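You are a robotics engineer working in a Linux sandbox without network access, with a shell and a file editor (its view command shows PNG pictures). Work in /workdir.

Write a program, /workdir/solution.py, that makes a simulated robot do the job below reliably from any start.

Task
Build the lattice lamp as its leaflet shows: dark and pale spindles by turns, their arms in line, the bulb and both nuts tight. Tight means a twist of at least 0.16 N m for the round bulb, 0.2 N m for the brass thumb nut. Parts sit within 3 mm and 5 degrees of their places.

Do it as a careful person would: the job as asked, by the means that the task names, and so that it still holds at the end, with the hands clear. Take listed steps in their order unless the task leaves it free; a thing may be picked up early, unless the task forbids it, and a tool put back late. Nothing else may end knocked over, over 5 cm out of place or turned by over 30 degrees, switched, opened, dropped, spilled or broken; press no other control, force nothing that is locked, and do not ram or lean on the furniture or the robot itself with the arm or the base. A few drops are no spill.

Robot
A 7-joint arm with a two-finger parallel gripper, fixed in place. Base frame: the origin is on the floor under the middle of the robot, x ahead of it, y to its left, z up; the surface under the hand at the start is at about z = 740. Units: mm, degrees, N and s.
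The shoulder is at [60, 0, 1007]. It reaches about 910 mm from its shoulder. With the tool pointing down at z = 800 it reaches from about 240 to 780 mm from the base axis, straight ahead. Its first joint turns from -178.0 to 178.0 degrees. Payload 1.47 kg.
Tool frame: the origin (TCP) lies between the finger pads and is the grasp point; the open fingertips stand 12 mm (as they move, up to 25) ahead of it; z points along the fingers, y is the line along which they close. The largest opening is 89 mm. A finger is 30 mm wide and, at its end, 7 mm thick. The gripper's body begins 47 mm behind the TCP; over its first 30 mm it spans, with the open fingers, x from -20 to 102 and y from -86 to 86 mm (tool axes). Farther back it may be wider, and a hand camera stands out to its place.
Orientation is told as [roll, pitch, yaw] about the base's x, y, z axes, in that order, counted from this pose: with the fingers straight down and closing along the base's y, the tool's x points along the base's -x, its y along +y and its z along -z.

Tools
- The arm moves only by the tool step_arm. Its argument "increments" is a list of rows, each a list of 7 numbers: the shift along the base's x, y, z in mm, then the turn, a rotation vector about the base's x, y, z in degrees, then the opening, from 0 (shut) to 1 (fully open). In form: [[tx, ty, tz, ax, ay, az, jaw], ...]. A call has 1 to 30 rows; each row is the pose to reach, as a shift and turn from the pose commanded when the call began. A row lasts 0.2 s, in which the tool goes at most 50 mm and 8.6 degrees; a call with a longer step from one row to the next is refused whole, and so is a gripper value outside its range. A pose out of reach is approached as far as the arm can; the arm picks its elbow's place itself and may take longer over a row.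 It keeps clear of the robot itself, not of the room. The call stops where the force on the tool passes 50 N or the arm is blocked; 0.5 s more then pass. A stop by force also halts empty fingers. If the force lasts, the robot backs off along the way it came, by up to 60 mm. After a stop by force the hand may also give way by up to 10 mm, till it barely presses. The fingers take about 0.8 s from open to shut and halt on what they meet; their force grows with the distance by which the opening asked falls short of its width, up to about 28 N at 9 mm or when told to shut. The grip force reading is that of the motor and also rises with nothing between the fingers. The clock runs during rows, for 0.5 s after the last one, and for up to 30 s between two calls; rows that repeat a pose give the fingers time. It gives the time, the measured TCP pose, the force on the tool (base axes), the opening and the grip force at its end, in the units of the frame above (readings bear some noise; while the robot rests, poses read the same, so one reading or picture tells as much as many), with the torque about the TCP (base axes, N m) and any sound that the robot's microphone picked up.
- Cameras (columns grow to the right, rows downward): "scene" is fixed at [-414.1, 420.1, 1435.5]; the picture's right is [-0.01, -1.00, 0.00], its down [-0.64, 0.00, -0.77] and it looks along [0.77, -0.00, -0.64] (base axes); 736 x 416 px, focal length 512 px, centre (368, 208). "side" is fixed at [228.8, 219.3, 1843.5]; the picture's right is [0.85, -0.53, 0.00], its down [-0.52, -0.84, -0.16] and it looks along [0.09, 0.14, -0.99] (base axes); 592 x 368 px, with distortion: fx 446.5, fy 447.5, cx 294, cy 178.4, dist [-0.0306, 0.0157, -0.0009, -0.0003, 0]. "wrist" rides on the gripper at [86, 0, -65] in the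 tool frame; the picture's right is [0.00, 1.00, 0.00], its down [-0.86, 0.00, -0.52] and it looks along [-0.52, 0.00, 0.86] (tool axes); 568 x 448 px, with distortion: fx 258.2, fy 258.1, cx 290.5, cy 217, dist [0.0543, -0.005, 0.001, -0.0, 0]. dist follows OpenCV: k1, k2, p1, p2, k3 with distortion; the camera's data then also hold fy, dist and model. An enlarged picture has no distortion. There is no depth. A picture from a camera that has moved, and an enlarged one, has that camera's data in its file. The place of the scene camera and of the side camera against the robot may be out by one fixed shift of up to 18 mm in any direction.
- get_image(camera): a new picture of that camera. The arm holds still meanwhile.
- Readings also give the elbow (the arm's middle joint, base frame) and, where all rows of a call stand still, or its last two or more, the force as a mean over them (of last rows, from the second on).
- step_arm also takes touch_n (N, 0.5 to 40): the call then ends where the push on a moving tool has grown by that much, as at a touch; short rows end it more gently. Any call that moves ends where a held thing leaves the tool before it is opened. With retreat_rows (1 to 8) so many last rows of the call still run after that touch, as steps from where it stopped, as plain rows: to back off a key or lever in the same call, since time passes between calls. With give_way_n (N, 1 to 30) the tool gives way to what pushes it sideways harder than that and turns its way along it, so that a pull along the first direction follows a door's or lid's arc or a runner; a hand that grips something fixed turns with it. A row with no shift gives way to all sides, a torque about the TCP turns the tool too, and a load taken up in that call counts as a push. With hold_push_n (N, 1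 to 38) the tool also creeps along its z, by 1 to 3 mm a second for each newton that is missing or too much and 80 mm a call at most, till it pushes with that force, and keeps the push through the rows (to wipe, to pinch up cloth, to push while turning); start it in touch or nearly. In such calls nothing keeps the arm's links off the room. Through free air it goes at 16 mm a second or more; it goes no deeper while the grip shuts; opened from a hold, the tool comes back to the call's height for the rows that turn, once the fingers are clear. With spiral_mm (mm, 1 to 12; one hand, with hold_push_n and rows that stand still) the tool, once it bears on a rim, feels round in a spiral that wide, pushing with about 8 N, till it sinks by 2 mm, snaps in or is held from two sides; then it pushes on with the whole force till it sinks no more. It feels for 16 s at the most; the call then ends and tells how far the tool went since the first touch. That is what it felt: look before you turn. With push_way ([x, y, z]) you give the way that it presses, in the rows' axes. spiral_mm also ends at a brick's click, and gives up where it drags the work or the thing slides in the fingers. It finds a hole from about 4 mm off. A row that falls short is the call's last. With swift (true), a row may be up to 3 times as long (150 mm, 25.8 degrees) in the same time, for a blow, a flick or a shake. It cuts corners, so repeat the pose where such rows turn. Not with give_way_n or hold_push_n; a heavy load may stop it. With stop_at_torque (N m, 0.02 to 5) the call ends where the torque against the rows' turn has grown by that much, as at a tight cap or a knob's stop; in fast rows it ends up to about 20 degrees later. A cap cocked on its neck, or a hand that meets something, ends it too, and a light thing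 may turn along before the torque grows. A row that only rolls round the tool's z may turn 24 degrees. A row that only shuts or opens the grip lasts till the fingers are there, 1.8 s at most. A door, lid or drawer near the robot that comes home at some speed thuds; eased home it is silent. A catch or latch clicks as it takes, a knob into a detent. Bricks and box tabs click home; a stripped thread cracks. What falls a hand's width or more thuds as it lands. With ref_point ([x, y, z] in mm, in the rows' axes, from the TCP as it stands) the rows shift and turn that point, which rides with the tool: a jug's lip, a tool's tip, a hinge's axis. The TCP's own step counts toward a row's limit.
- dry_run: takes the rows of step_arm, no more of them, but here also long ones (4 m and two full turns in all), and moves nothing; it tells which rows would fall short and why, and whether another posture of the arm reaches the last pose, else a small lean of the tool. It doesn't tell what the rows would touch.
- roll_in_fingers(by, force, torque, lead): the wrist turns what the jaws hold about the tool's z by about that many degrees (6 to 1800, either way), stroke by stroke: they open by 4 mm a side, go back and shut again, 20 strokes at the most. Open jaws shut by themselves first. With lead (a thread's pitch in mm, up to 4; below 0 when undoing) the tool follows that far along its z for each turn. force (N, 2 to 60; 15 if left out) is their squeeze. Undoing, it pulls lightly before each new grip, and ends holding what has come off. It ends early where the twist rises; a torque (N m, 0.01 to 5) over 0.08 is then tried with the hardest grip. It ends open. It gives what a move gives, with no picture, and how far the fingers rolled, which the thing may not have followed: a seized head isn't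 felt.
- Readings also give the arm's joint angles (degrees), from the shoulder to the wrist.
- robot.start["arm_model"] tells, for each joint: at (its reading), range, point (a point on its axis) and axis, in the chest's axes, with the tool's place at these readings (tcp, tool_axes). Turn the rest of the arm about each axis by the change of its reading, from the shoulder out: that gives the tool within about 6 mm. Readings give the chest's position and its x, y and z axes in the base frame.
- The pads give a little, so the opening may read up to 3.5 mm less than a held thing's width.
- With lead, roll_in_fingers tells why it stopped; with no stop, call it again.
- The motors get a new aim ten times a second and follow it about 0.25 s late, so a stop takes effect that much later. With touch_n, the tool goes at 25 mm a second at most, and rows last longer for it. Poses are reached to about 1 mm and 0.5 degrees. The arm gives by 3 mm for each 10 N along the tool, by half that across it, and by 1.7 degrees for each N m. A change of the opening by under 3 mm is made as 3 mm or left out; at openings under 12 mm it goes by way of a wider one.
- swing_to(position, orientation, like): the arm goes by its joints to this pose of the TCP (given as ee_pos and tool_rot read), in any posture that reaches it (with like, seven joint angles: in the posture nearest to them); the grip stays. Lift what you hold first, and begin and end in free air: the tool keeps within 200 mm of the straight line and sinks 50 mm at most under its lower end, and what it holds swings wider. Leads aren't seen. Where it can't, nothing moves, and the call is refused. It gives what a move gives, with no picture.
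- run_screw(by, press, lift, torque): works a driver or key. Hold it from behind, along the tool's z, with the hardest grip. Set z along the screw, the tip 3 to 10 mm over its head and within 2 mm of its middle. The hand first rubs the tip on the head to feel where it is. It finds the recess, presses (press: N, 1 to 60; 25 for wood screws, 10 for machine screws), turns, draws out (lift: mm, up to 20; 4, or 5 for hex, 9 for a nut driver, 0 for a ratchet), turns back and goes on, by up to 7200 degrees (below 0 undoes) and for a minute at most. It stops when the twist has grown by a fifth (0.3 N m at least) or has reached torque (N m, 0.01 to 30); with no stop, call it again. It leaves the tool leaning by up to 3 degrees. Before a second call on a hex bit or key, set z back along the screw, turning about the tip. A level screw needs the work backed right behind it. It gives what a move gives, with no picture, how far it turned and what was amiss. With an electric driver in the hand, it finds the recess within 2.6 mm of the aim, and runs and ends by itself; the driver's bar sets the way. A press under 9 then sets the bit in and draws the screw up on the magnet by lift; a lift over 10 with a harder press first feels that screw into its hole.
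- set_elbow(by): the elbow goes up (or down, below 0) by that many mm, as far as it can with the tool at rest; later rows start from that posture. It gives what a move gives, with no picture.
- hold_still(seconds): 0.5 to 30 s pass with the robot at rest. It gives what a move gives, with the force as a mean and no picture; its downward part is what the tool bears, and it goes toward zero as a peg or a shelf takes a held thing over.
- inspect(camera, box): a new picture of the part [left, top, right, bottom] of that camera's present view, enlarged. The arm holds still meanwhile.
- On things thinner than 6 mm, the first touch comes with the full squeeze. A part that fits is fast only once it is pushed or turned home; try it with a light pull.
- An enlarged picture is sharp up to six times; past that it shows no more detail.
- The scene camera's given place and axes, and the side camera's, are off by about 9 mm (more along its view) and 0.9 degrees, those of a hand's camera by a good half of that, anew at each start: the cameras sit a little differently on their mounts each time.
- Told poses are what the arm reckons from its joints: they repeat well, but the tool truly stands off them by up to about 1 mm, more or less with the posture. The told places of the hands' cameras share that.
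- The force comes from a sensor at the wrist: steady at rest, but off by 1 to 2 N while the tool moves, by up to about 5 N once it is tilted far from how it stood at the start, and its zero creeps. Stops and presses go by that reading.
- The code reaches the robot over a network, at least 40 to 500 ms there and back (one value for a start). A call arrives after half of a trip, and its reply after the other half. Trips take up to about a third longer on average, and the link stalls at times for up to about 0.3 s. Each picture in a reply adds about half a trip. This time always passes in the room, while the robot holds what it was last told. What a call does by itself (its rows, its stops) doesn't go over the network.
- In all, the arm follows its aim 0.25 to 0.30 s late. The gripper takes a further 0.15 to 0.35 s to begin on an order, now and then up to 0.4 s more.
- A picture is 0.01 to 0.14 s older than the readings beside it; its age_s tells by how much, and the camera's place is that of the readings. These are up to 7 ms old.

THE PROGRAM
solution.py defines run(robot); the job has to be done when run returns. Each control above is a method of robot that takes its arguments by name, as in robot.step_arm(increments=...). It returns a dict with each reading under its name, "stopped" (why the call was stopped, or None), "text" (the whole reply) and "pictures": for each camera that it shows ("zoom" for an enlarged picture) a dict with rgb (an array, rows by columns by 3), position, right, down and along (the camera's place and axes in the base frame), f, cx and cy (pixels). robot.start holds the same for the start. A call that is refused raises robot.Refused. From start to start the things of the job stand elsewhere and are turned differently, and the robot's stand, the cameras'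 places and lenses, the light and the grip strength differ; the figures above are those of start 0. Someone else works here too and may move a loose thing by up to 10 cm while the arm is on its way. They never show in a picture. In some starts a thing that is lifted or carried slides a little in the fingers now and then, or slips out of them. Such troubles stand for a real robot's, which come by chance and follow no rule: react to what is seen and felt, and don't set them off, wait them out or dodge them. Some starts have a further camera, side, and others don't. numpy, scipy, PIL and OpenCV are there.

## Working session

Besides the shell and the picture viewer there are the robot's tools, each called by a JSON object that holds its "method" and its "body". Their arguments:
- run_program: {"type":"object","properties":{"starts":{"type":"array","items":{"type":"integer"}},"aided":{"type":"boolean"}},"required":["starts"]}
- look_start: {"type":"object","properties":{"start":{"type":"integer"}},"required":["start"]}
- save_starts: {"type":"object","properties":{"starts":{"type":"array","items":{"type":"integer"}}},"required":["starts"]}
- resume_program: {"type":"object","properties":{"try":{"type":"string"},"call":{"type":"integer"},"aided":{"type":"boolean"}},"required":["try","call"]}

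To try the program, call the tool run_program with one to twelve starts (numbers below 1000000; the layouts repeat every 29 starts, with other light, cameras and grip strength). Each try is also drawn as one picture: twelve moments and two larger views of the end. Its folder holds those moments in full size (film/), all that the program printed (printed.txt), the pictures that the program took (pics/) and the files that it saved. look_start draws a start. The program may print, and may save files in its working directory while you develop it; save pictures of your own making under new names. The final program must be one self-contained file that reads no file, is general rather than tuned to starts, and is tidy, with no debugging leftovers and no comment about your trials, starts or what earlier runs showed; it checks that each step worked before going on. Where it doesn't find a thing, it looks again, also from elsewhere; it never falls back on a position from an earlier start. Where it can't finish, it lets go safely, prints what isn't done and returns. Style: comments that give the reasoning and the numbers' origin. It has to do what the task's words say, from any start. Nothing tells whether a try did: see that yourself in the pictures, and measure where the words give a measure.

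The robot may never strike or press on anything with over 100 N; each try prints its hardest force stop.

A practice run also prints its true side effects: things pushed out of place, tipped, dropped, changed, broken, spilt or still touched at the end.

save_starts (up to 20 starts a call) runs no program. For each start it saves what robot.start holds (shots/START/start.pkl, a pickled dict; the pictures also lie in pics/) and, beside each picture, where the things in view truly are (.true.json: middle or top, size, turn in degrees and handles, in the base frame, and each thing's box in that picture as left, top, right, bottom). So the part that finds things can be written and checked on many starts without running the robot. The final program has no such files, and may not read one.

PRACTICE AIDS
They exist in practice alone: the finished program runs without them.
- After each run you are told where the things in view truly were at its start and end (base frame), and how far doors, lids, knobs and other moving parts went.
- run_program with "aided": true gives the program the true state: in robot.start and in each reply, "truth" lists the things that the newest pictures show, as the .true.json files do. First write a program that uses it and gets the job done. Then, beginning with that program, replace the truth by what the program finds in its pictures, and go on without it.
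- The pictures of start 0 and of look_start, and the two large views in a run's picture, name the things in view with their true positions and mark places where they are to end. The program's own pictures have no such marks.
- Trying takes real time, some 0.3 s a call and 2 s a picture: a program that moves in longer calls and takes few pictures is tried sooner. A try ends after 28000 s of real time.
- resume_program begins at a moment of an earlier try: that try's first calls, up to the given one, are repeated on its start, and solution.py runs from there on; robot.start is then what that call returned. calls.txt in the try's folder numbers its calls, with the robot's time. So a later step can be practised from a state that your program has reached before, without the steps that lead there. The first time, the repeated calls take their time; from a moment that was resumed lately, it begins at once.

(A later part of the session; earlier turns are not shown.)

```bash
cd /workdir && cat src/45_grips.py src/50_arm.py
```

```text
# ---------------------------------------------------------------------------
# Ways to hold the parts, and the room that the hand needs.
# ---------------------------------------------------------------------------
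def hand_pose(place, heading, tilt=0.):
    """Tool pose with the camera's side toward the heading; a positive tilt lowers that side."""
    return shift(*place) @ turn('z', heading) @ turn('y', tilt) @ turn('x', 180.)


class Grip:
    """The tool's pose in a part's frame.

    The point lies on the pads, 'depth' behind the tips and 'aside' toward the camera.  A final grip
    is one that the part may be built in with; the others only serve to stand it up within reach."""

    def __init__(self, point, width, depth, tilt, heading=0., aside=0., cost=0., final=True):
        self.tool = hand_pose(point, heading, tilt) @ shift(-aside, 0., depth - fingertip(width))
        self.width, self.tilt, self.final = width, tilt, final
        self.gap = width + (10. if width > 6 else 5.)       # the opening before and after; the panel has little room
        self.cost = cost + (tilt / 40.) ** 2 * .5 + abs(aside) / 16.


@functools.lru_cache(None)
def grips(kind):
    if 'spindle' in kind:
        # Flat on the block the pads fix the arms' line; on the top bead and collar they leave the heading free.
        found = [Grip((0, 0, 40), 17.5, 10, tilt) for tilt in range(-50, 51, 10)]
        found += [Grip((0, 0, 40), 17.5, 4, tilt, cost=.4) for tilt in range(-20, 21, 10)]
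        found += [Grip((0, 0, 60), 16.6, 6, tilt, heading, np.clip(tilt / 3.5, -9, 9), .5, False)
                  for tilt in (-45, -30, -15, 15, 30, 45) for heading in range(30, 151, 15)]
        found += [Grip((0, 0, 64), 16.6, 4, tilt, 90, -np.sign(tilt) * aside, 1., False)
                  for tilt, aside in ((60, 8), (-60, 8), (75, 6), (-75, 6), (90, 0), (-90, 0))]
    elif kind == 'post':
        found = [Grip((0, 0, 44), 23.6, 16, tilt) for tilt in range(-60, 61, 10)]
        found += [Grip((0, 0, 51), 23.6, 6, tilt, aside=-np.sign(tilt) * 8, cost=.5) for tilt in (-75, -60, -45, 45, 60, 75)]
    elif kind == 'bulb':
        found = [Grip((0, 0, 55.6), 44.8, 12, tilt, final=tilt == 0) for tilt in range(-48, 49, 12)]
    elif kind == 'nut':
        found = [Grip((0, 0, 7), 26., 4.5, tilt, cost=1.5 * abs(tilt)) for tilt in (0, -1.5, 1.5, -3, 3)]
        found += [Grip((0, 0, 9), 26., 3, tilt, aside=np.sign(tilt) * 8, final=False) for tilt in (-30, 30)]
    elif kind == 'panel':
        found = [Grip((x, 0, 150 - below), 3., depth, tilt, cost=abs(x) / 60 + (depth < 8) * 1.)
                 for x in (-76, -60, -30, 0, 30, 60, 76) for below, depth in ((8, 8), (5, 5))
                 for tilt in range(-75, 76, 15)]
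    else:
        found = [Grip((x, 0, 3 + 16 * np.sin(np.radians(abs(tilt)))), 28., 0, tilt, cost=abs(x) / 30)
                 for x in range(-60, 61, 15) for tilt in range(-30, 31, 15)]
    body = hand_points(0)[1]
    return [grip for grip in found if SHAPES[kind].distance(apply(grip.tool, body)).min() > 5.]


@functools.lru_cache(None)
def symmetries(kind):
    """The moves after which a part looks and fits as before."""
    turns = [turn('z', angle) for angle in range(0, 360, 15 if kind in ('post', 'bulb', 'nut') else 180)]
    if kind == 'post' or 'spindle' in kind:
        middle = shift(*SHAPES[kind].centre)
        turns += [middle @ turn('y', 180.) @ inverse(middle) @ T for T in turns]
    return np.array(turns)


@functools.lru_cache(None)
def hand_points(opening):
    """Points on the fingers, and on the rest of the hand up to the wrist, in the tool's frame."""
    wrist = Lathe([(50, -295), (50, -185)])
    return tuple(thinned(np.vstack([apply(solid.at, solid.skin(step)) for solid in solids]), .8 * step)
                 for solids, step in ((finger_boxes(opening), 4.5), (HAND_BODY + [wrist], 8.)))


class Relief:
    """The height of whatever stands on the table, widened by a few margins.

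    Nothing is taken to be hollow underneath, so a pose that is clear can be left straight up."""
    CELL = 1.25
    MARGINS = (2., 4., 8., 15.)

    def __init__(self, things):
        P = np.vstack([apply(thing.pose, thing.shape.skin) for thing in things])
        self.corner = P[:, :2].min(axis=0) - 30.
        cells = ((P[:, :2] - self.corner) / self.CELL).astype(int)
        heights = np.zeros(cells.max(axis=0) + 24, np.int16)
        np.maximum.at(heights, tuple(cells.T), np.round(10 * (P[:, 2] - TABLE)).astype(np.int16))
        self.maps = [cv2.dilate(heights, cv2.getStructuringElement(cv2.MORPH_ELLIPSE, (2 * round(m / self.CELL) + 1,) * 2))
                     for m in self.MARGINS]

    def room(self, poses, points):
        """For each pose, the widest margin that the points keep; 0 where they touch."""
        poses = np.asarray(poses, np.float32)
        room = np.zeros(len(poses))
        for first in range(0, len(poses), 200):
            T = poses[first:first + 200]
            x, y, z = (T[:, :3, :3] @ points.T.astype(np.float32) + T[:, :3, 3:]).transpose(1, 0, 2)
            rows, columns = (np.clip((v - np.float32(c)) / self.CELL, 0, n - 1).astype(np.int32)
                             for v, c, n in zip((x, y), self.corner, self.maps[0].shape))
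            cells = rows * self.maps[0].shape[1] + columns
            for margin, heights in zip(self.MARGINS, self.maps):
                over = (z - heights.ravel()[cells] / np.float32(10)).min(axis=1) - TABLE
                room[first:first + 200][over > margin / 2] = margin
        return room

    def crowding(self, poses, points):
        """A cost for each pose that grows as its margin shrinks."""
        room = self.room(poses, points)
        return np.where(room > 0, 6. / np.maximum(room, 1.) - .4, np.inf)


# ---------------------------------------------------------------------------
# Moving the arm.
# ---------------------------------------------------------------------------
TOOL_DOWN = turn('y', 180.)     # the pose that told orientations are counted from
FULL_OPENING = 89.
SPAN = 646.     # from shoulder to wrist, with the elbow still bent by 10 degrees


class Arm:
    """The robot's controls in terms of tool poses."""

    def __init__(self, robot):
        self.robot = robot
        self.jaw = 1.
        self.note(robot.start)
        self.aim, self.free_force = self.pose, np.zeros(3)
        model = robot.start['arm_model']
        self.shoulder = np.array(robot.start['chest position']) + model['point'][0]
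        self.camera = Camera(robot.start['pictures']['wrist'], self.pose)

    def note(self, reply):
        self.reply = reply
        self.pose = shift(*reply['ee_pos'])
        self.pose[:3, :3] = Rotation.from_euler('xyz', reply['tool_rot'], degrees=True).as_matrix()
        self.pose = self.pose @ TOOL_DOWN
        self.opening = reply['gripper_width']
        self.force, self.torque = np.array(reply['wrist_force']), np.array(reply['ft_torque'])
        self.joints = np.array(reply['joint angles'])
        return reply['stopped']

    def rest(self):
        """Let the arm settle, which takes it longer than a call lasts, and read where it is.

        Rows count from the pose last commanded, which the joints' steps of 0.1 degrees miss by up to
        0.5 mm.  So that aim is kept track of, and drawn only part of the way to each reading."""
        self.note(self.robot.hold_still(seconds=.5))
        miss = untwist(inverse(self.aim) @ self.pose)
        if np.linalg.norm(self.force - self.free_force) < 4:
            self.aim = self.aim @ twist(miss * (.4 if np.linalg.norm(miss[:3]) < 1.3 else .8))

    def view(self, picture):
        return View(picture, self.pose, self.opening, self.camera)

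    def wide(self):
        self.rest()
        return self.view(self.robot.get_image(camera='wrist')['pictures']['wrist'])

    def zoom(self, points, margin=12.):
        """An enlarged picture of the points and so many mm around them."""
        self.rest()
        camera = self.camera
        local = apply(inverse(self.pose @ camera.mount @ camera.error), points)
        scale = camera.f / np.maximum(local[:, 2:], 20.)
        uv = camera.middle + scale * local[:, :2]
        low, high = np.clip([(uv - scale * margin).min(axis=0), (uv + scale * margin).max(axis=0)], 0, camera.size)
        size = camera.size * np.clip(((high - low) / camera.size).max(), .2, 1.)
        corner = np.clip((low + high - size) / 2, 0, camera.size - size)
        box = [int(v) for v in np.r_[corner, corner + size]]
        return self.view(self.robot.inspect(camera='wrist', box=box)['pictures']['zoom'])

    def posture(self, T):
        """Wrist point, forearm direction, distance from the shoulder, wrist bend and roll, elbow up.

        From the arm's model: upper arm 298, forearm 351 with its axis 12.7 degrees off the line
        to the elbow, and a wrist that lies 247 behind the TCP and 76 beside the tool's axis."""
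        z, x = T[..., :3, 2], T[..., :3, 0]
        wrist = knuckle = T[..., :3, 3] - 247 * z
        for _ in range(5):
            line = wrist - self.shoulder
            span = np.linalg.norm(line, axis=-1)
            corner = np.arccos(np.clip((span ** 2 + 351 ** 2 - 298 ** 2) / (2 * 351 * span), -1, 1))
            pitch = (np.arcsin(line[..., 2] / span) - corner - np.radians(12.7))[..., None]
            forearm = np.cos(pitch) * unit(line * [1, 1, 0]) + np.sin(pitch) * UP
            cos = (forearm * z).sum(axis=-1)
            beside = unit(forearm - cos[..., None] * z)
            wrist = knuckle - 76 * beside
        roll = np.arctan2((np.cross(beside, x) * z).sum(axis=-1), (beside * x).sum(axis=-1))
        return wrist, forearm, span, np.degrees(np.arccos(np.clip(cos, -1, 1))), np.degrees(roll)

    def strain(self, T):
        """A cost for each pose that grows toward the arm's limits and is endless beyond them."""
        wrist, forearm, span, bend, roll = self.posture(T)
        sideways = unit(np.cross(UP, forearm))
        z = T[..., :3, 2]
        swivel = np.degrees(np.arctan2(np.abs((z * sideways).sum(axis=-1)), (z * np.cross(sideways, forearm)).sum(axis=-1)))
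        near = np.minimum(*(np.linalg.norm((P - self.shoulder)[..., :2], axis=-1) for P in (wrist, T[..., :3, 3])))
        # Each limit with the stretch before it over which the cost rises to 1.
        limits = [(span, SPAN, 28.), (np.abs(roll), 181., 35.), (-bend, -18., 20.), (bend, 135., 20.),
                  (swivel, 105., 50.), (-near, -170., 70.)]
        return sum(np.where(value < limit, np.maximum(1 - (limit - value) / stretch, 0.), np.inf)
                   for value, limit, stretch in limits)

    def polar(self, T):
        """A pose as bearing and distance from the first joint, height, the tool's lean (2) and its roll."""
        line = T[:3, 3] - self.shoulder
        R = turn('z', -bearing(line))[:3, :3] @ T[:3, :3]
        axis = np.cross(-UP, R[:, 2])
        lean = unit(axis) * angle_between(-UP, R[:, 2])
        upright = Rotation.from_rotvec(-lean, degrees=True).as_matrix() @ R
        return np.array([bearing(line), np.hypot(*line[:2]), T[2, 3], lean[0], lean[1], -bearing(upright[:, 0])])

    def from_polar(self, v):
        lean = twist(np.r_[0, 0, 0, np.radians(v[3:5]), 0])
        return (shift(*self.shoulder[:2], v[2]) @ turn('z', v[0]) @ shift(v[1]) @ lean
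                @ turn('z', -v[5]) @ turn('x', 180.))

    def arc(self, start, end):
        """Poses round the first joint; the roll takes the way that the last joint allows."""
        a, b = self.polar(start), self.polar(end)
        a[5] = self.joints[6] + wrap(a[5] - self.joints[6])
        roll = self.posture(end)[4]
        b[5] = roll + wrap(b[5] - roll)
        fine = [self.from_polar(a + t * (b - a)) for t in np.linspace(0, 1, 9)]
        count = 8 * max(self.steps(p, q, 42., 7.5) for p, q in zip(fine, fine[1:]))
        return [self.from_polar(a + t * (b - a)) for t in np.linspace(0, 1, int(count) + 2)[1:]]

    @staticmethod
    def steps(start, end, mm, degrees):
        change = untwist(inverse(start) @ end)
        return max(np.linalg.norm(change[:3]) / mm, np.degrees(np.linalg.norm(change[3:])) / degrees)

    def line(self, start, end, mm=35.):
        count = int(self.steps(start, end, mm, min(7.5, mm / 3))) + 1
        spin = untwist(inverse(start) @ end) * [0, 0, 0, 1, 1, 1]
        return [shift(*t * (end[:3, 3] - start[:3, 3])) @ start @ twist(t * spin)
                for t in np.linspace(0, 1, count + 1)[1:]]

    def rows(self, poses, origin):
        return [[float(v) for v in np.r_[T[:3, 3] - origin[:3, 3],
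                                         np.degrees(untwist(T @ inverse(origin))[3:]), self.jaw]] for T in poses]

    def command(self, control, **arguments):
        """Run one of the controls that choose their own way; tells why it stopped."""
        stopped = self.note(getattr(self.robot, control)(**arguments))
        self.aim = self.pose
        return stopped

    def follow(self, poses, **options):
        """Go through the poses; tells why the arm stopped, if it did."""
        while poses:
            # A call's turn is kept under half a turn, where rotation vectors flip.
            count = 1
            while count < min(len(poses), 30) and self.steps(self.aim, poses[count], 1e9, 150.) < 1:
                count += 1
            stopped = self.note(self.robot.step_arm(increments=self.rows(poses[:count], self.aim), **options))
            lost = stopped or 'hold_push_n' in options or self.steps(poses[count - 1], self.pose, 10., 4.) > 1
            self.aim = self.pose if lost else poses[count - 1]
            if stopped:
                return stopped
            poses = poses[count:]
        return None

    def glide(self, target, mm=35., **options):
        return self.follow(self.line(self.aim, target, mm), **options)

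    def raise_elbow(self):
        """The arm's model holds with the elbow on top; it drifts from there on long ways."""
        if 20 < abs(self.joints[2]) < 160 and abs(self.joints[1]) > 12:
            self.command('set_elbow', by=200)

    def untwist_shoulder(self):
        """Swing to the same tool pose with the third joint back at its middle; needs free air."""
        like = [bearing(self.pose[:3, 3] - self.shoulder), 0., 0., self.joints[3], 0., *self.joints[5:]]
        with contextlib.suppress(self.robot.Refused):       # then the arm works on as it is
            self.command('swing_to', position=self.reply['ee_pos'], orientation=self.reply['tool_rot'],
                         like=[float(angle) for angle in like])

    def set_opening(self, width):
        self.jaw = float(np.clip(width / FULL_OPENING, 0., 1.))
        return self.follow([self.aim])
```

```bash
cd /workdir && cat src/60_plan.py
```

```text
# ---------------------------------------------------------------------------
# Choosing grips and ways.
# ---------------------------------------------------------------------------
REGRASP = 4.    # the cost of standing a part up and taking it anew
Plan = collections.namedtuple('Plan', 'cost thing grip source goal base final')


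class Planner:
    """Rates tool poses by the arm's reach and the hand's room."""

    def __init__(self, arm, table):
        self.arm, self.table = arm, table
        self.failures = collections.Counter()       # added costs of the grips that went wrong on a thing

    def costs(self, relief, tools, gap, rise):
        """For tool poses that are come to from so far above."""
        cost = np.maximum(self.arm.strain(tools), self.arm.strain(shift(z=rise) @ tools))
        fingers, body = hand_points(round(gap))
        wrist, forearm = self.arm.posture(tools)[:2]
        ball = np.vstack([circle(70., -20., 25.)[0], circle(45., -60., 25.)[0]])
        at_wrist = np.tile(np.eye(4), (len(tools), 1, 1))
        at_wrist[:, :3, 3] = wrist
        for poses, points, weight in ((tools, fingers, .5), (tools, body, 1.5), (at_wrist, ball, 1.5)):
            open_ = np.isfinite(cost)
            cost[open_] += weight * relief.crowding(poses[open_], points)
        return cost

    def rate(self, relief, kind, pose, options, rise):
        """For each grip its least cost on a part at this pose, and the part's symmetric pose that gives it."""
        alike = pose @ symmetries(kind)
        tools = alike[None] @ np.array([grip.tool for grip in options])[:, None]
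        cost = self.costs(relief, tools.reshape(-1, 4, 4), max(grip.gap for grip in options), rise)
        cost = cost.reshape(len(options), -1) + np.where(tools[..., 2, 2] < -.2, 0., np.inf)
        cost += .5 * (np.degrees(np.arccos(np.clip(-tools[..., 2, 2], -1, 1))) / 50.) ** 2
        # Of poses that are much alike, the one with the least turn from the hand's present pose wins.
        cost += .06 * (3 - (tools[..., :3, :3] * self.arm.pose[:3, :3]).sum(axis=(-1, -2)))
        return cost.min(axis=1), alike[cost.argmin(axis=1)]

    def has_room(self, thing, tool, gap):
        relief = Relief(self.table.others(thing))
        return all(relief.room([tool], points)[0] > 0 for points in hand_points(round(gap) - 4))

    def stations(self, thing, relief, bare=False):
        """Places where a part can be stood up and taken anew, each with a cost, its base and a list of poses."""
        table, holes, spots = self.table, [], []
        if 'spindle' in thing.kind:
            holes = [(rack, apply(rack.pose, [x, 0, 20 - TENON])) for rack in table.all('rack') for x in RACK_HOLES]
        elif thing.kind == 'bulb':
            holes = [(holder, apply(holder.pose, [0, 0, HOLDER_FLOOR])) for holder in table.all('holder')]
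        elif thing.kind == 'panel' and not bare:
            return [(0., stand, [stand.pose @ shift(z=STAND_FLOOR)]) for stand in table.all('stand')]
        holes = [(base, p) for base, p in holes if not bare
                 and all(other.shape.distance(apply(inverse(other.pose), p + 18 * UP)) > 12 for other in table.others(thing, base))]
        if thing.kind != 'bulb' or bare:
            spots = grid(700., 35.) + [*self.arm.shoulder[:2], TABLE]
            spots = spots[table.on_top(spots) > thing.shape.radius + 40]
            ring = np.vstack([circle(r, 9., 12.)[0] for r in spaced(0., min(thing.shape.solids[0].half[0], 25.) + 25, 12.)])
            spots = [(None, p) for p in spots[relief.room([shift(*p) for p in spots], ring) >= 15]]

        def handy(place):
            return (abs(np.linalg.norm((place[1] - self.arm.shoulder)[:2]) - 470)
                    + .3 * np.linalg.norm(place[1] - thing.centre))

        def fitting(p):
            turns = range(0, 180, 15) if len(symmetries(thing.kind)) < 24 else (0,)
            poses = np.array([shift(*p) @ turn('z', yaw) for yaw in turns])
            if thing.shape.radius > 100:
                poses = poses[relief.room(shift(z=9.) @ poses, thing.shape.skin) >= 15]
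            return list(poses)

        # A spindle on the bare table stands on a tenon 7 mm across, so holes go first.
        found = []
        for extra, places in ((0., holes), (4. * ('spindle' in thing.kind), spots)):
            stations = ((extra, base, fitting(p)) for base, p in sorted(places, key=handy))
            found += itertools.islice((station for station in stations if station[2]), 3)
        return found

    def plan(self, thing, goal, base, rise):
        """The best way to get the thing to the goal: at once, or else first to a station."""
        relief = Relief(self.table.others(thing))
        options = grips(thing.kind)
        own = np.array([grip.cost + self.failures[thing, grip] for grip in options])
        take, sources = self.rate(relief, thing.kind, thing.pose, options, 50.)
        put, goals = np.full(len(options), np.inf), np.zeros_like(sources)
        final = np.flatnonzero([grip.final for grip in options])
        put[final], goals[final] = self.rate(relief, thing.kind, goal, [options[k] for k in final], rise)
        k = (own + take + put).argmin()
        best = Plan((own + take + put)[k], thing, options[k], sources[k], goals[k], base, True)
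        first, second = (np.argsort(own + cost)[:count] for cost, count in ((take, 10), (put, 4)))
        least = REGRASP + (own + take).min() + (own + put).min()
        for extra, station, poses in self.stations(thing, relief) if least < best.cost else ():
            for pose in poses if least + extra < best.cost else ():
                via, places = self.rate(relief, thing.kind, pose, [options[k] for k in np.r_[first, second]], 50.)
                down, on = (own + take)[first] + via[:len(first)], (own + put)[second] + via[len(first):]
                cost, k = REGRASP + extra + down.min() + on.min(), first[down.argmin()]
                if cost < best.cost:
                    best = Plan(cost, thing, options[k], sources[k], places[down.argmin()], station, False)
        return best

    def aside(self, thing, grip, bare):
        """The best way to stand the held part down, if wished on the bare table."""
        relief, plans = Relief(self.table.others(thing)), []
        for extra, station, poses in self.stations(thing, relief, bare):
            for pose in poses:
                cost, goal = self.rate(relief, thing.kind, pose, [grip], 50.)
                plans.append(Plan(extra + cost[0], thing, grip, None, goal[0], station, False))
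        return min(plans, key=lambda plan: plan.cost, default=None)

    def vantages(self, spot, distance, count):
        """Tool poses from which the camera looks down at a spot on a slant, from sides far apart."""
        sides = np.arange(0., 360., 15.)
        eyes = [shift(*spot) @ turn('z', side) @ turn('y', slant) @ shift(z=distance) @ turn('x', 180.) @ turn('z', roll)
                for side in sides for slant in (45., 35.) for roll in range(0, 360, 30)]
        tools = np.array(eyes) @ inverse(self.arm.camera.mount)
        cost = self.costs(Relief(self.table.things), tools, FULL_OPENING, 0.) + 2 * (1 + tools[:, 2, 2])
        cost, tools = cost.reshape(len(sides), -1), tools.reshape(len(sides), -1, 4, 4)
        chosen, least = [], cost.min(axis=1)
        while len(chosen) < count and np.isfinite(least.min()):
            chosen.append(least.argmin())
            apart = np.abs(wrap(sides - sides[chosen[-1]]))
            least = least + np.where(apart < 20, np.inf, 60. / np.maximum(apart, 1.))
        outward = bearing(spot - self.arm.shoulder)
        return [tools[k, cost[k].argmin()] for k in sorted(chosen, key=lambda k: (sides[k] - outward) % 360)]

    def within_reach(self, poses):
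        """The poses, drawn toward the first joint where they are too far out."""
        poses = np.array(poses)
        for _ in range(80):
            far = self.arm.posture(poses)[2] > SPAN
            poses[far, :2, 3] -= 3. * unit(poses[far, :2, 3] - self.arm.shoulder[:2])
        return list(poses)

    def way(self, target, held=None):
        """Legs from here to the target: up, round the first joint and down, as low as is safe."""
        arm, relief = self.arm, Relief(self.table.others(held))
        points = np.vstack(hand_points(round(arm.opening)))
        if held:
            points = np.vstack([points, thinned(apply(inverse(arm.pose) @ held.pose, held.shape.skin), 4.)])
        ways = []
        level = max(arm.pose[2, 3], target[2, 3])
        for height in [None] + list(np.arange(level, max(level + 1, TABLE + 440.), 20.)):
            a, b = (T if height is None else shift(z=height - T[2, 3]) @ T for T in (arm.pose, target))
            legs = [self.within_reach(leg) for leg in (arm.line(arm.pose, a), arm.arc(a, b), arm.line(b, target))]
            legs[-1][-1] = target
            poses = [arm.pose] + sum(legs, [])
            fine = [T for p, q in zip(poses, poses[1:]) for T in arm.line(p, q, 11.)]
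            cost = np.minimum(relief.crowding(fine, points), 50.).sum()
            ways.append((cost + .01 * ((height or level - 20.) - level), legs))
            if cost < .1:
                break
        return min(ways, key=lambda way: way[0])[1]
```

```bash
cd /workdir && cat src/70_work.py
```

```text
# ---------------------------------------------------------------------------
# Handling the parts.
# ---------------------------------------------------------------------------
class Hitch(Exception):
    """A step did not go as expected."""


LOOKOUT = TABLE + 340.      # clears the leaflet, the tallest thing
# Level offsets at which a hole is felt for; the chamfers catch a part from about 1 mm off.
TAPS = np.vstack([np.zeros((1, 3)), circle(1.4, 0., 1.5)[0][::2], circle(2.8, 0., 1.6)[0]])


def squared(seen, planned):
    """A part's pose in the closed hand: the pads centre it, and leave it its place and lean in their plane."""
    change = untwist(seen @ inverse(planned))
    return twist(change * [1, 0, 1, 0, 1, 0]) @ planned


def twin(kind, pose, like):
    """Of the poses in which a part looks as in this one, the nearest to the other."""
    alike = pose @ symmetries(kind)
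    return alike[(alike[:, :3, :3] * like[:3, :3]).sum(axis=(1, 2)).argmax()]


def play(thing):
    """How freely a look from the grip's side may move a part; it shows the panel edge on only."""
    if thing.kind == 'panel':
        return doubt([.05, 2., .05, .5, .02, .5], thing.pose)
    return LEVEL if thing.lean < 20 else FREE


class Worker:
    """Looks for things, takes them and puts them down."""

    def __init__(self, robot):
        self.robot = robot
        self.arm = Arm(robot)
        self.table = Table(self.arm.camera)
        self.planner = Planner(self.arm, self.table)
        self.held = self.grip = self.in_hand = None
        self.sweeps = 0
        scene = robot.start['pictures']['scene']        # the fixed camera is aimed at the work
        eye, along = np.array(scene['position']), np.array(scene['along'])
        self.middle = eye + along * (TABLE - eye[2]) / along[2]

    def rise(self):
        """Straight up, to above everything on the table."""
        arm = self.arm
        arm.follow(self.planner.within_reach(arm.line(arm.pose, shift(z=max(0., LOOKOUT - arm.pose[2, 3])) @ arm.pose)))
        arm.raise_elbow()
        self.track()

    def travel(self, target, loosely=False):
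        arm = self.arm
        if abs(arm.joints[2]) > 85:
            # At 420 mm from the first joint the upper arm stands upright, so it can turn on the spot.
            self.go(arm.from_polar(arm.polar(arm.pose) * [1, 0, 0, 0, 0, 1] + [0, 420., LOOKOUT + 70., 0, 0, 0]))
            arm.untwist_shoulder()
        self.go(target)
        self.check('the pose is out of reach' if arm.steps(arm.pose, target, 5., 3.) > 1 and not loosely else None)

    def go(self, target):
        arm = self.arm
        arm.raise_elbow()
        self.track()
        for leg in self.planner.way(target, self.held):
            if len(leg) > 1 or arm.steps(arm.pose, leg[0], 1., .5) > 1:
                self.check(arm.follow(leg))
        arm.raise_elbow()

    def track(self):
        if self.held:
            self.held.pose = self.arm.pose @ self.in_hand

    def check(self, stopped):
        """Raise a hitch if a move was cut short or the part is out of the hand."""
        self.track()
        if self.held and (self.arm.opening < max(self.grip.width - 5., 1.) or 'left' in (stopped or '')):
            self.table.things.remove(self.held)
            self.held = None
            raise Hitch('the part slipped out')
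        if stopped:
            raise Hitch(stopped)

    def sweep(self):
        """Pictures of the whole table from two arcs round the robot, each time from a little elsewhere."""
        arm, views = self.arm, []
        middle = bearing(self.middle - arm.shoulder) + (0, 6, -4)[self.sweeps % 3]
        self.sweeps += 1
        self.rise()
        arm.set_opening(FULL_OPENING)
        for azimuth, distance, heading in ([(14 * k - 9, 400., 90) for k in range(-4, 5)]
                                           + [(11 * k + 6, 590., -90) for k in range(5, -6, -1)]):
            lookout = hand_pose((distance, 0., LOOKOUT), heading, -15.)
            arm.follow(arm.arc(arm.pose, shift(*arm.shoulder[:2]) @ turn('z', middle + azimuth) @ lookout))
            views.append(arm.wide())
        return views

    def study(self, spot, reach, count):
        """Enlarged pictures of a spot's surroundings from several sides."""
        views = []
        self.rise()
        self.arm.set_opening(FULL_OPENING)
        for pose in self.planner.vantages(spot, 330., count):
            self.travel(pose, loosely=True)
            views.append(self.arm.zoom([spot], reach))
        return views

    def survey(self):
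        """Find the plinth, learn from it how the camera sits, and find all else."""
        arm, table = self.arm, self.table
        while not table.plinth:
            if self.sweeps == 3:
                raise Hitch('the plinth is not to be seen')
            views = self.sweep()
            table.find_plinth(views, self.middle)
        table.things = [table.plinth]
        fingers = []
        for opening in (50., 20.):
            arm.set_opening(opening)
            fingers.append(arm.zoom(apply(arm.pose, finger_outline(50.).ends.reshape(-1, 3)), 8.))
        table.calibrate(views, fingers)
        table.recognise(views, table.plinth.centre, 720.)
        self.search(KIT)

    def search(self, kinds):
        """Look for what is missing: closely where the pictures gave a hint of it, then on the whole table."""
        table = self.table
        for sweep in (False, True):
            if sweep and any(map(table.missing, kinds)):
                views = self.sweep()
                table.follow_plinth(views)
                table.review(views, table.plinth.centre, 620.)
            for spot in table.hints(kinds):
                if any(map(table.missing, kinds)):
                    table.recognise(self.study(spot, 110., 4), spot, 130.)

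    def picture(self, thing, margin):
        return self.arm.zoom(apply(thing.pose, thing.shape.skin), margin)

    def confirm(self, thing, views):
        """Raise a hitch, and forget the thing, if the pictures do not show it."""
        if match(thing, views, self.table.others(thing))[0] < .45:
            self.table.things.remove(thing)
            raise Hitch('the part is not where it was')

    def look(self, thing):
        """Fit a loose thing from close by."""
        table, view = self.table, self.picture(thing, 12.)
        if thing.kind == 'panel':
            fit(thing, [view], table.others(thing), play(thing))
        else:
            table.settle(thing, [view], 5.)
        if 'spindle' in thing.kind and thing.lean < 20:
            table.find_arms(thing, [view])
        self.confirm(thing, [view])
        return view

    def take(self, plan, view):
        """Come down on a part, look once more and lift it."""
        arm, thing, grip = self.arm, plan.thing, plan.grip
        tool = plan.source @ grip.tool
        self.planner.failures[thing, grip] += 1.5       # should it come to this part again, another grip is tried
        self.check(arm.glide(shift(z=50) @ tool))
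        self.check(arm.glide(tool, 5., touch_n=6.))
        close = self.picture(thing, 8.)
        fit(thing, [view, close], self.table.others(thing), play(thing), (1.5, 1., .6, .4, .3))
        self.confirm(thing, [view, close])
        arm.set_opening(0.)
        arm.rest()
        if abs(arm.opening - grip.width) > min(3.2, grip.width - 1.):
            raise Hitch('the fingers did not close on the part')
        source = twin(thing.kind, thing.pose, plan.source)
        self.held, self.grip, self.in_hand = thing, grip, squared(inverse(arm.pose) @ source, inverse(grip.tool))
        self.check(arm.glide(shift(z=20) @ arm.aim, 5., touch_n=12.))
        self.check(arm.glide(shift(z=30) @ arm.aim, 15.))
        if self.table.over_plinth(source[:3, 3]):
            self.rise()

    def look_in_hand(self, view):
        """See whether the part has slid between the pads."""
        thing, tool = self.held, self.arm.pose
        self.track()
        others = self.table.others(thing)
        expected = match(thing, [view], others)[0]
        trial, pivot = Thing(thing.kind, thing.pose), tool @ shift(z=fingertip(self.grip.width) - 12.)
        best_of(trial, [pivot @ turn('y', lean) @ inverse(pivot) @ thing.pose for lean in range(-12, 13, 2)],
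                grid(8., 1.)[:, [0, 2, 1]] @ tool[:3, :3].T, [view], others, .8)
        fit(trial, [view], others, doubt([2., .1, 2., .1, 3., .1], tool), (1.2, .7, .5, .4, .3, .3))
        found = match(trial, [view], others)[0]
        if found > expected + .12:
            self.in_hand = inverse(tool) @ trial.pose
            self.track()
        if max(found, expected) < .4:
            raise Hitch('the part sits askew in the hand')

    def carry(self, plan, height):
        """Bring the held part this high over its goal and look at both; gives the goal as then seen."""
        arm, thing, base, goal = self.arm, self.held, plan.base, plan.goal
        self.travel(shift(z=height) @ goal @ inverse(self.in_hand))
        foot = thing.shape.skin[thing.shape.skin[:, 2] < 1.]
        view = arm.zoom(np.vstack([apply(thing.pose, thing.shape.skin), apply(shift(z=-28.) @ thing.pose, foot)]), 14.)
        self.check(None)
        if thing.kind != 'panel':
            self.look_in_hand(view)
        if base:
            relative = inverse(base.pose) @ goal
            share, count = self.table.refit(base, [view], doubt([1., 1., .3, .05, .05, .2]))
            if share < .35 and count > 40:
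                raise Hitch('the place is not where it was')
            goal = base.pose @ relative
        if not self.planner.has_room(thing, goal @ inverse(self.in_hand), self.grip.gap):
            raise Hitch('as the part now sits, the hand has no room')
        return goal

    def press(self, tool, mm, force):
        """Go to the pose until the part touches; tells how far above the pose that was."""
        stopped = self.arm.glide(tool, mm, touch_n=force)
        self.check(None if 'as much as was asked' in (stopped or '') else stopped)
        return self.arm.pose[2, 3] - tool[2, 3]

    def enter(self, tool, entry):
        """Bring the part 4.5 mm into a hole that it meets so far above the tool's pose; gives that pose, corrected.

        The arm gives 3 mm for 10 N, so a part that misses bears on the rim with 15 N at most."""
        arm = self.arm
        self.press(shift(z=entry + 4.) @ tool, 5., 6.)
        force, torque = arm.force, arm.torque
        for tap in TAPS:
            if tap.any():
                self.check(arm.follow([shift(z=entry + 3.) @ aimed, shift(*tap[:2], entry + 3.) @ tool]))
            aimed = shift(*tap) @ tool
            for _ in range(4):
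                above = self.press(shift(z=entry - 4.5) @ aimed, 1.5, 14.)
                push = arm.force - force
                end_caught = self.held.shape.radius > 100 and abs((arm.torque - torque) @ tool[:3, 1]) > .25
                if above < 1.4 and push[2] < 3.5 and not end_caught:
                    return aimed
                if np.linalg.norm(push[:2]) < 1.:
                    break
                aimed = shift(*.8 * unit(push[:2])) @ aimed       # the chamfer pushes toward the hole's middle
        raise Hitch('the part does not go in')

    def lower(self, goal, entries):
        """Bring the held part down to the goal, through each hole that it meets on the way."""
        arm, tool = self.arm, goal @ inverse(self.in_hand)
        self.check(arm.glide(shift(z=arm.pose[2, 3] - tool[2, 3]) @ tool, 10.))
        for entry in entries:
            tool = self.enter(tool, entry)
        if arm.pose[2, 3] - tool[2, 3] > 7:
            self.press(shift(z=4.) @ tool, 5., 8.)
        force = arm.force
        for depth in (2., 4.5, 7.):
            if self.press(shift(z=-depth) @ tool, 1.5, 9.) > depth + 2.5:
                raise Hitch('the part does not go home')
            if arm.force[2] - force[2] > 1.5 or arm.pose[2, 3] > tool[2, 3] + 1. - depth:
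                break
        return arm.force - force

    def release(self, pose):
        """Let go of the part, which then has this pose, and back off."""
        arm = self.arm
        arm.set_opening(self.grip.gap)
        if self.held:
            self.held.pose, self.held = pose, None
        arm.glide(shift(z=15) @ arm.aim, 5.)
        arm.glide(shift(z=35) @ arm.aim, 15.)

    def stand(self, plan):
        """Stand the held part at a station."""
        entries = [TABLE + plan.base.shape.skin[:, 2].max() - plan.goal[2, 3]] if plan.base else []
        goal = self.carry(plan, sum(entries) + 20.)
        self.lower(goal, entries)
        self.release(goal)

    def set_down(self):
        """Be rid of the held part: at a station, or failing that by laying it on the bare table."""
        thing = self.held
        try:
            self.rise()
            plan = self.planner.aside(thing, self.grip, False)
            if plan and np.isfinite(plan.cost):
                self.stand(plan)
        except Hitch as hitch:
            print(f'setting the {thing.kind} aside: {hitch}')
        if self.held:
            self.rise()
            plan = self.planner.aside(thing, self.grip, True)
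            if not plan:
                raise Hitch('there is no room to lay the part down')
            tool = plan.goal @ inverse(self.in_hand)
            self.travel(shift(z=25.) @ tool, loosely=True)
            self.press(shift(z=-15.) @ tool, 3., 4.)
            self.release(plan.goal)
            self.table.things.remove(thing)     # it may topple, so it is looked for anew
```

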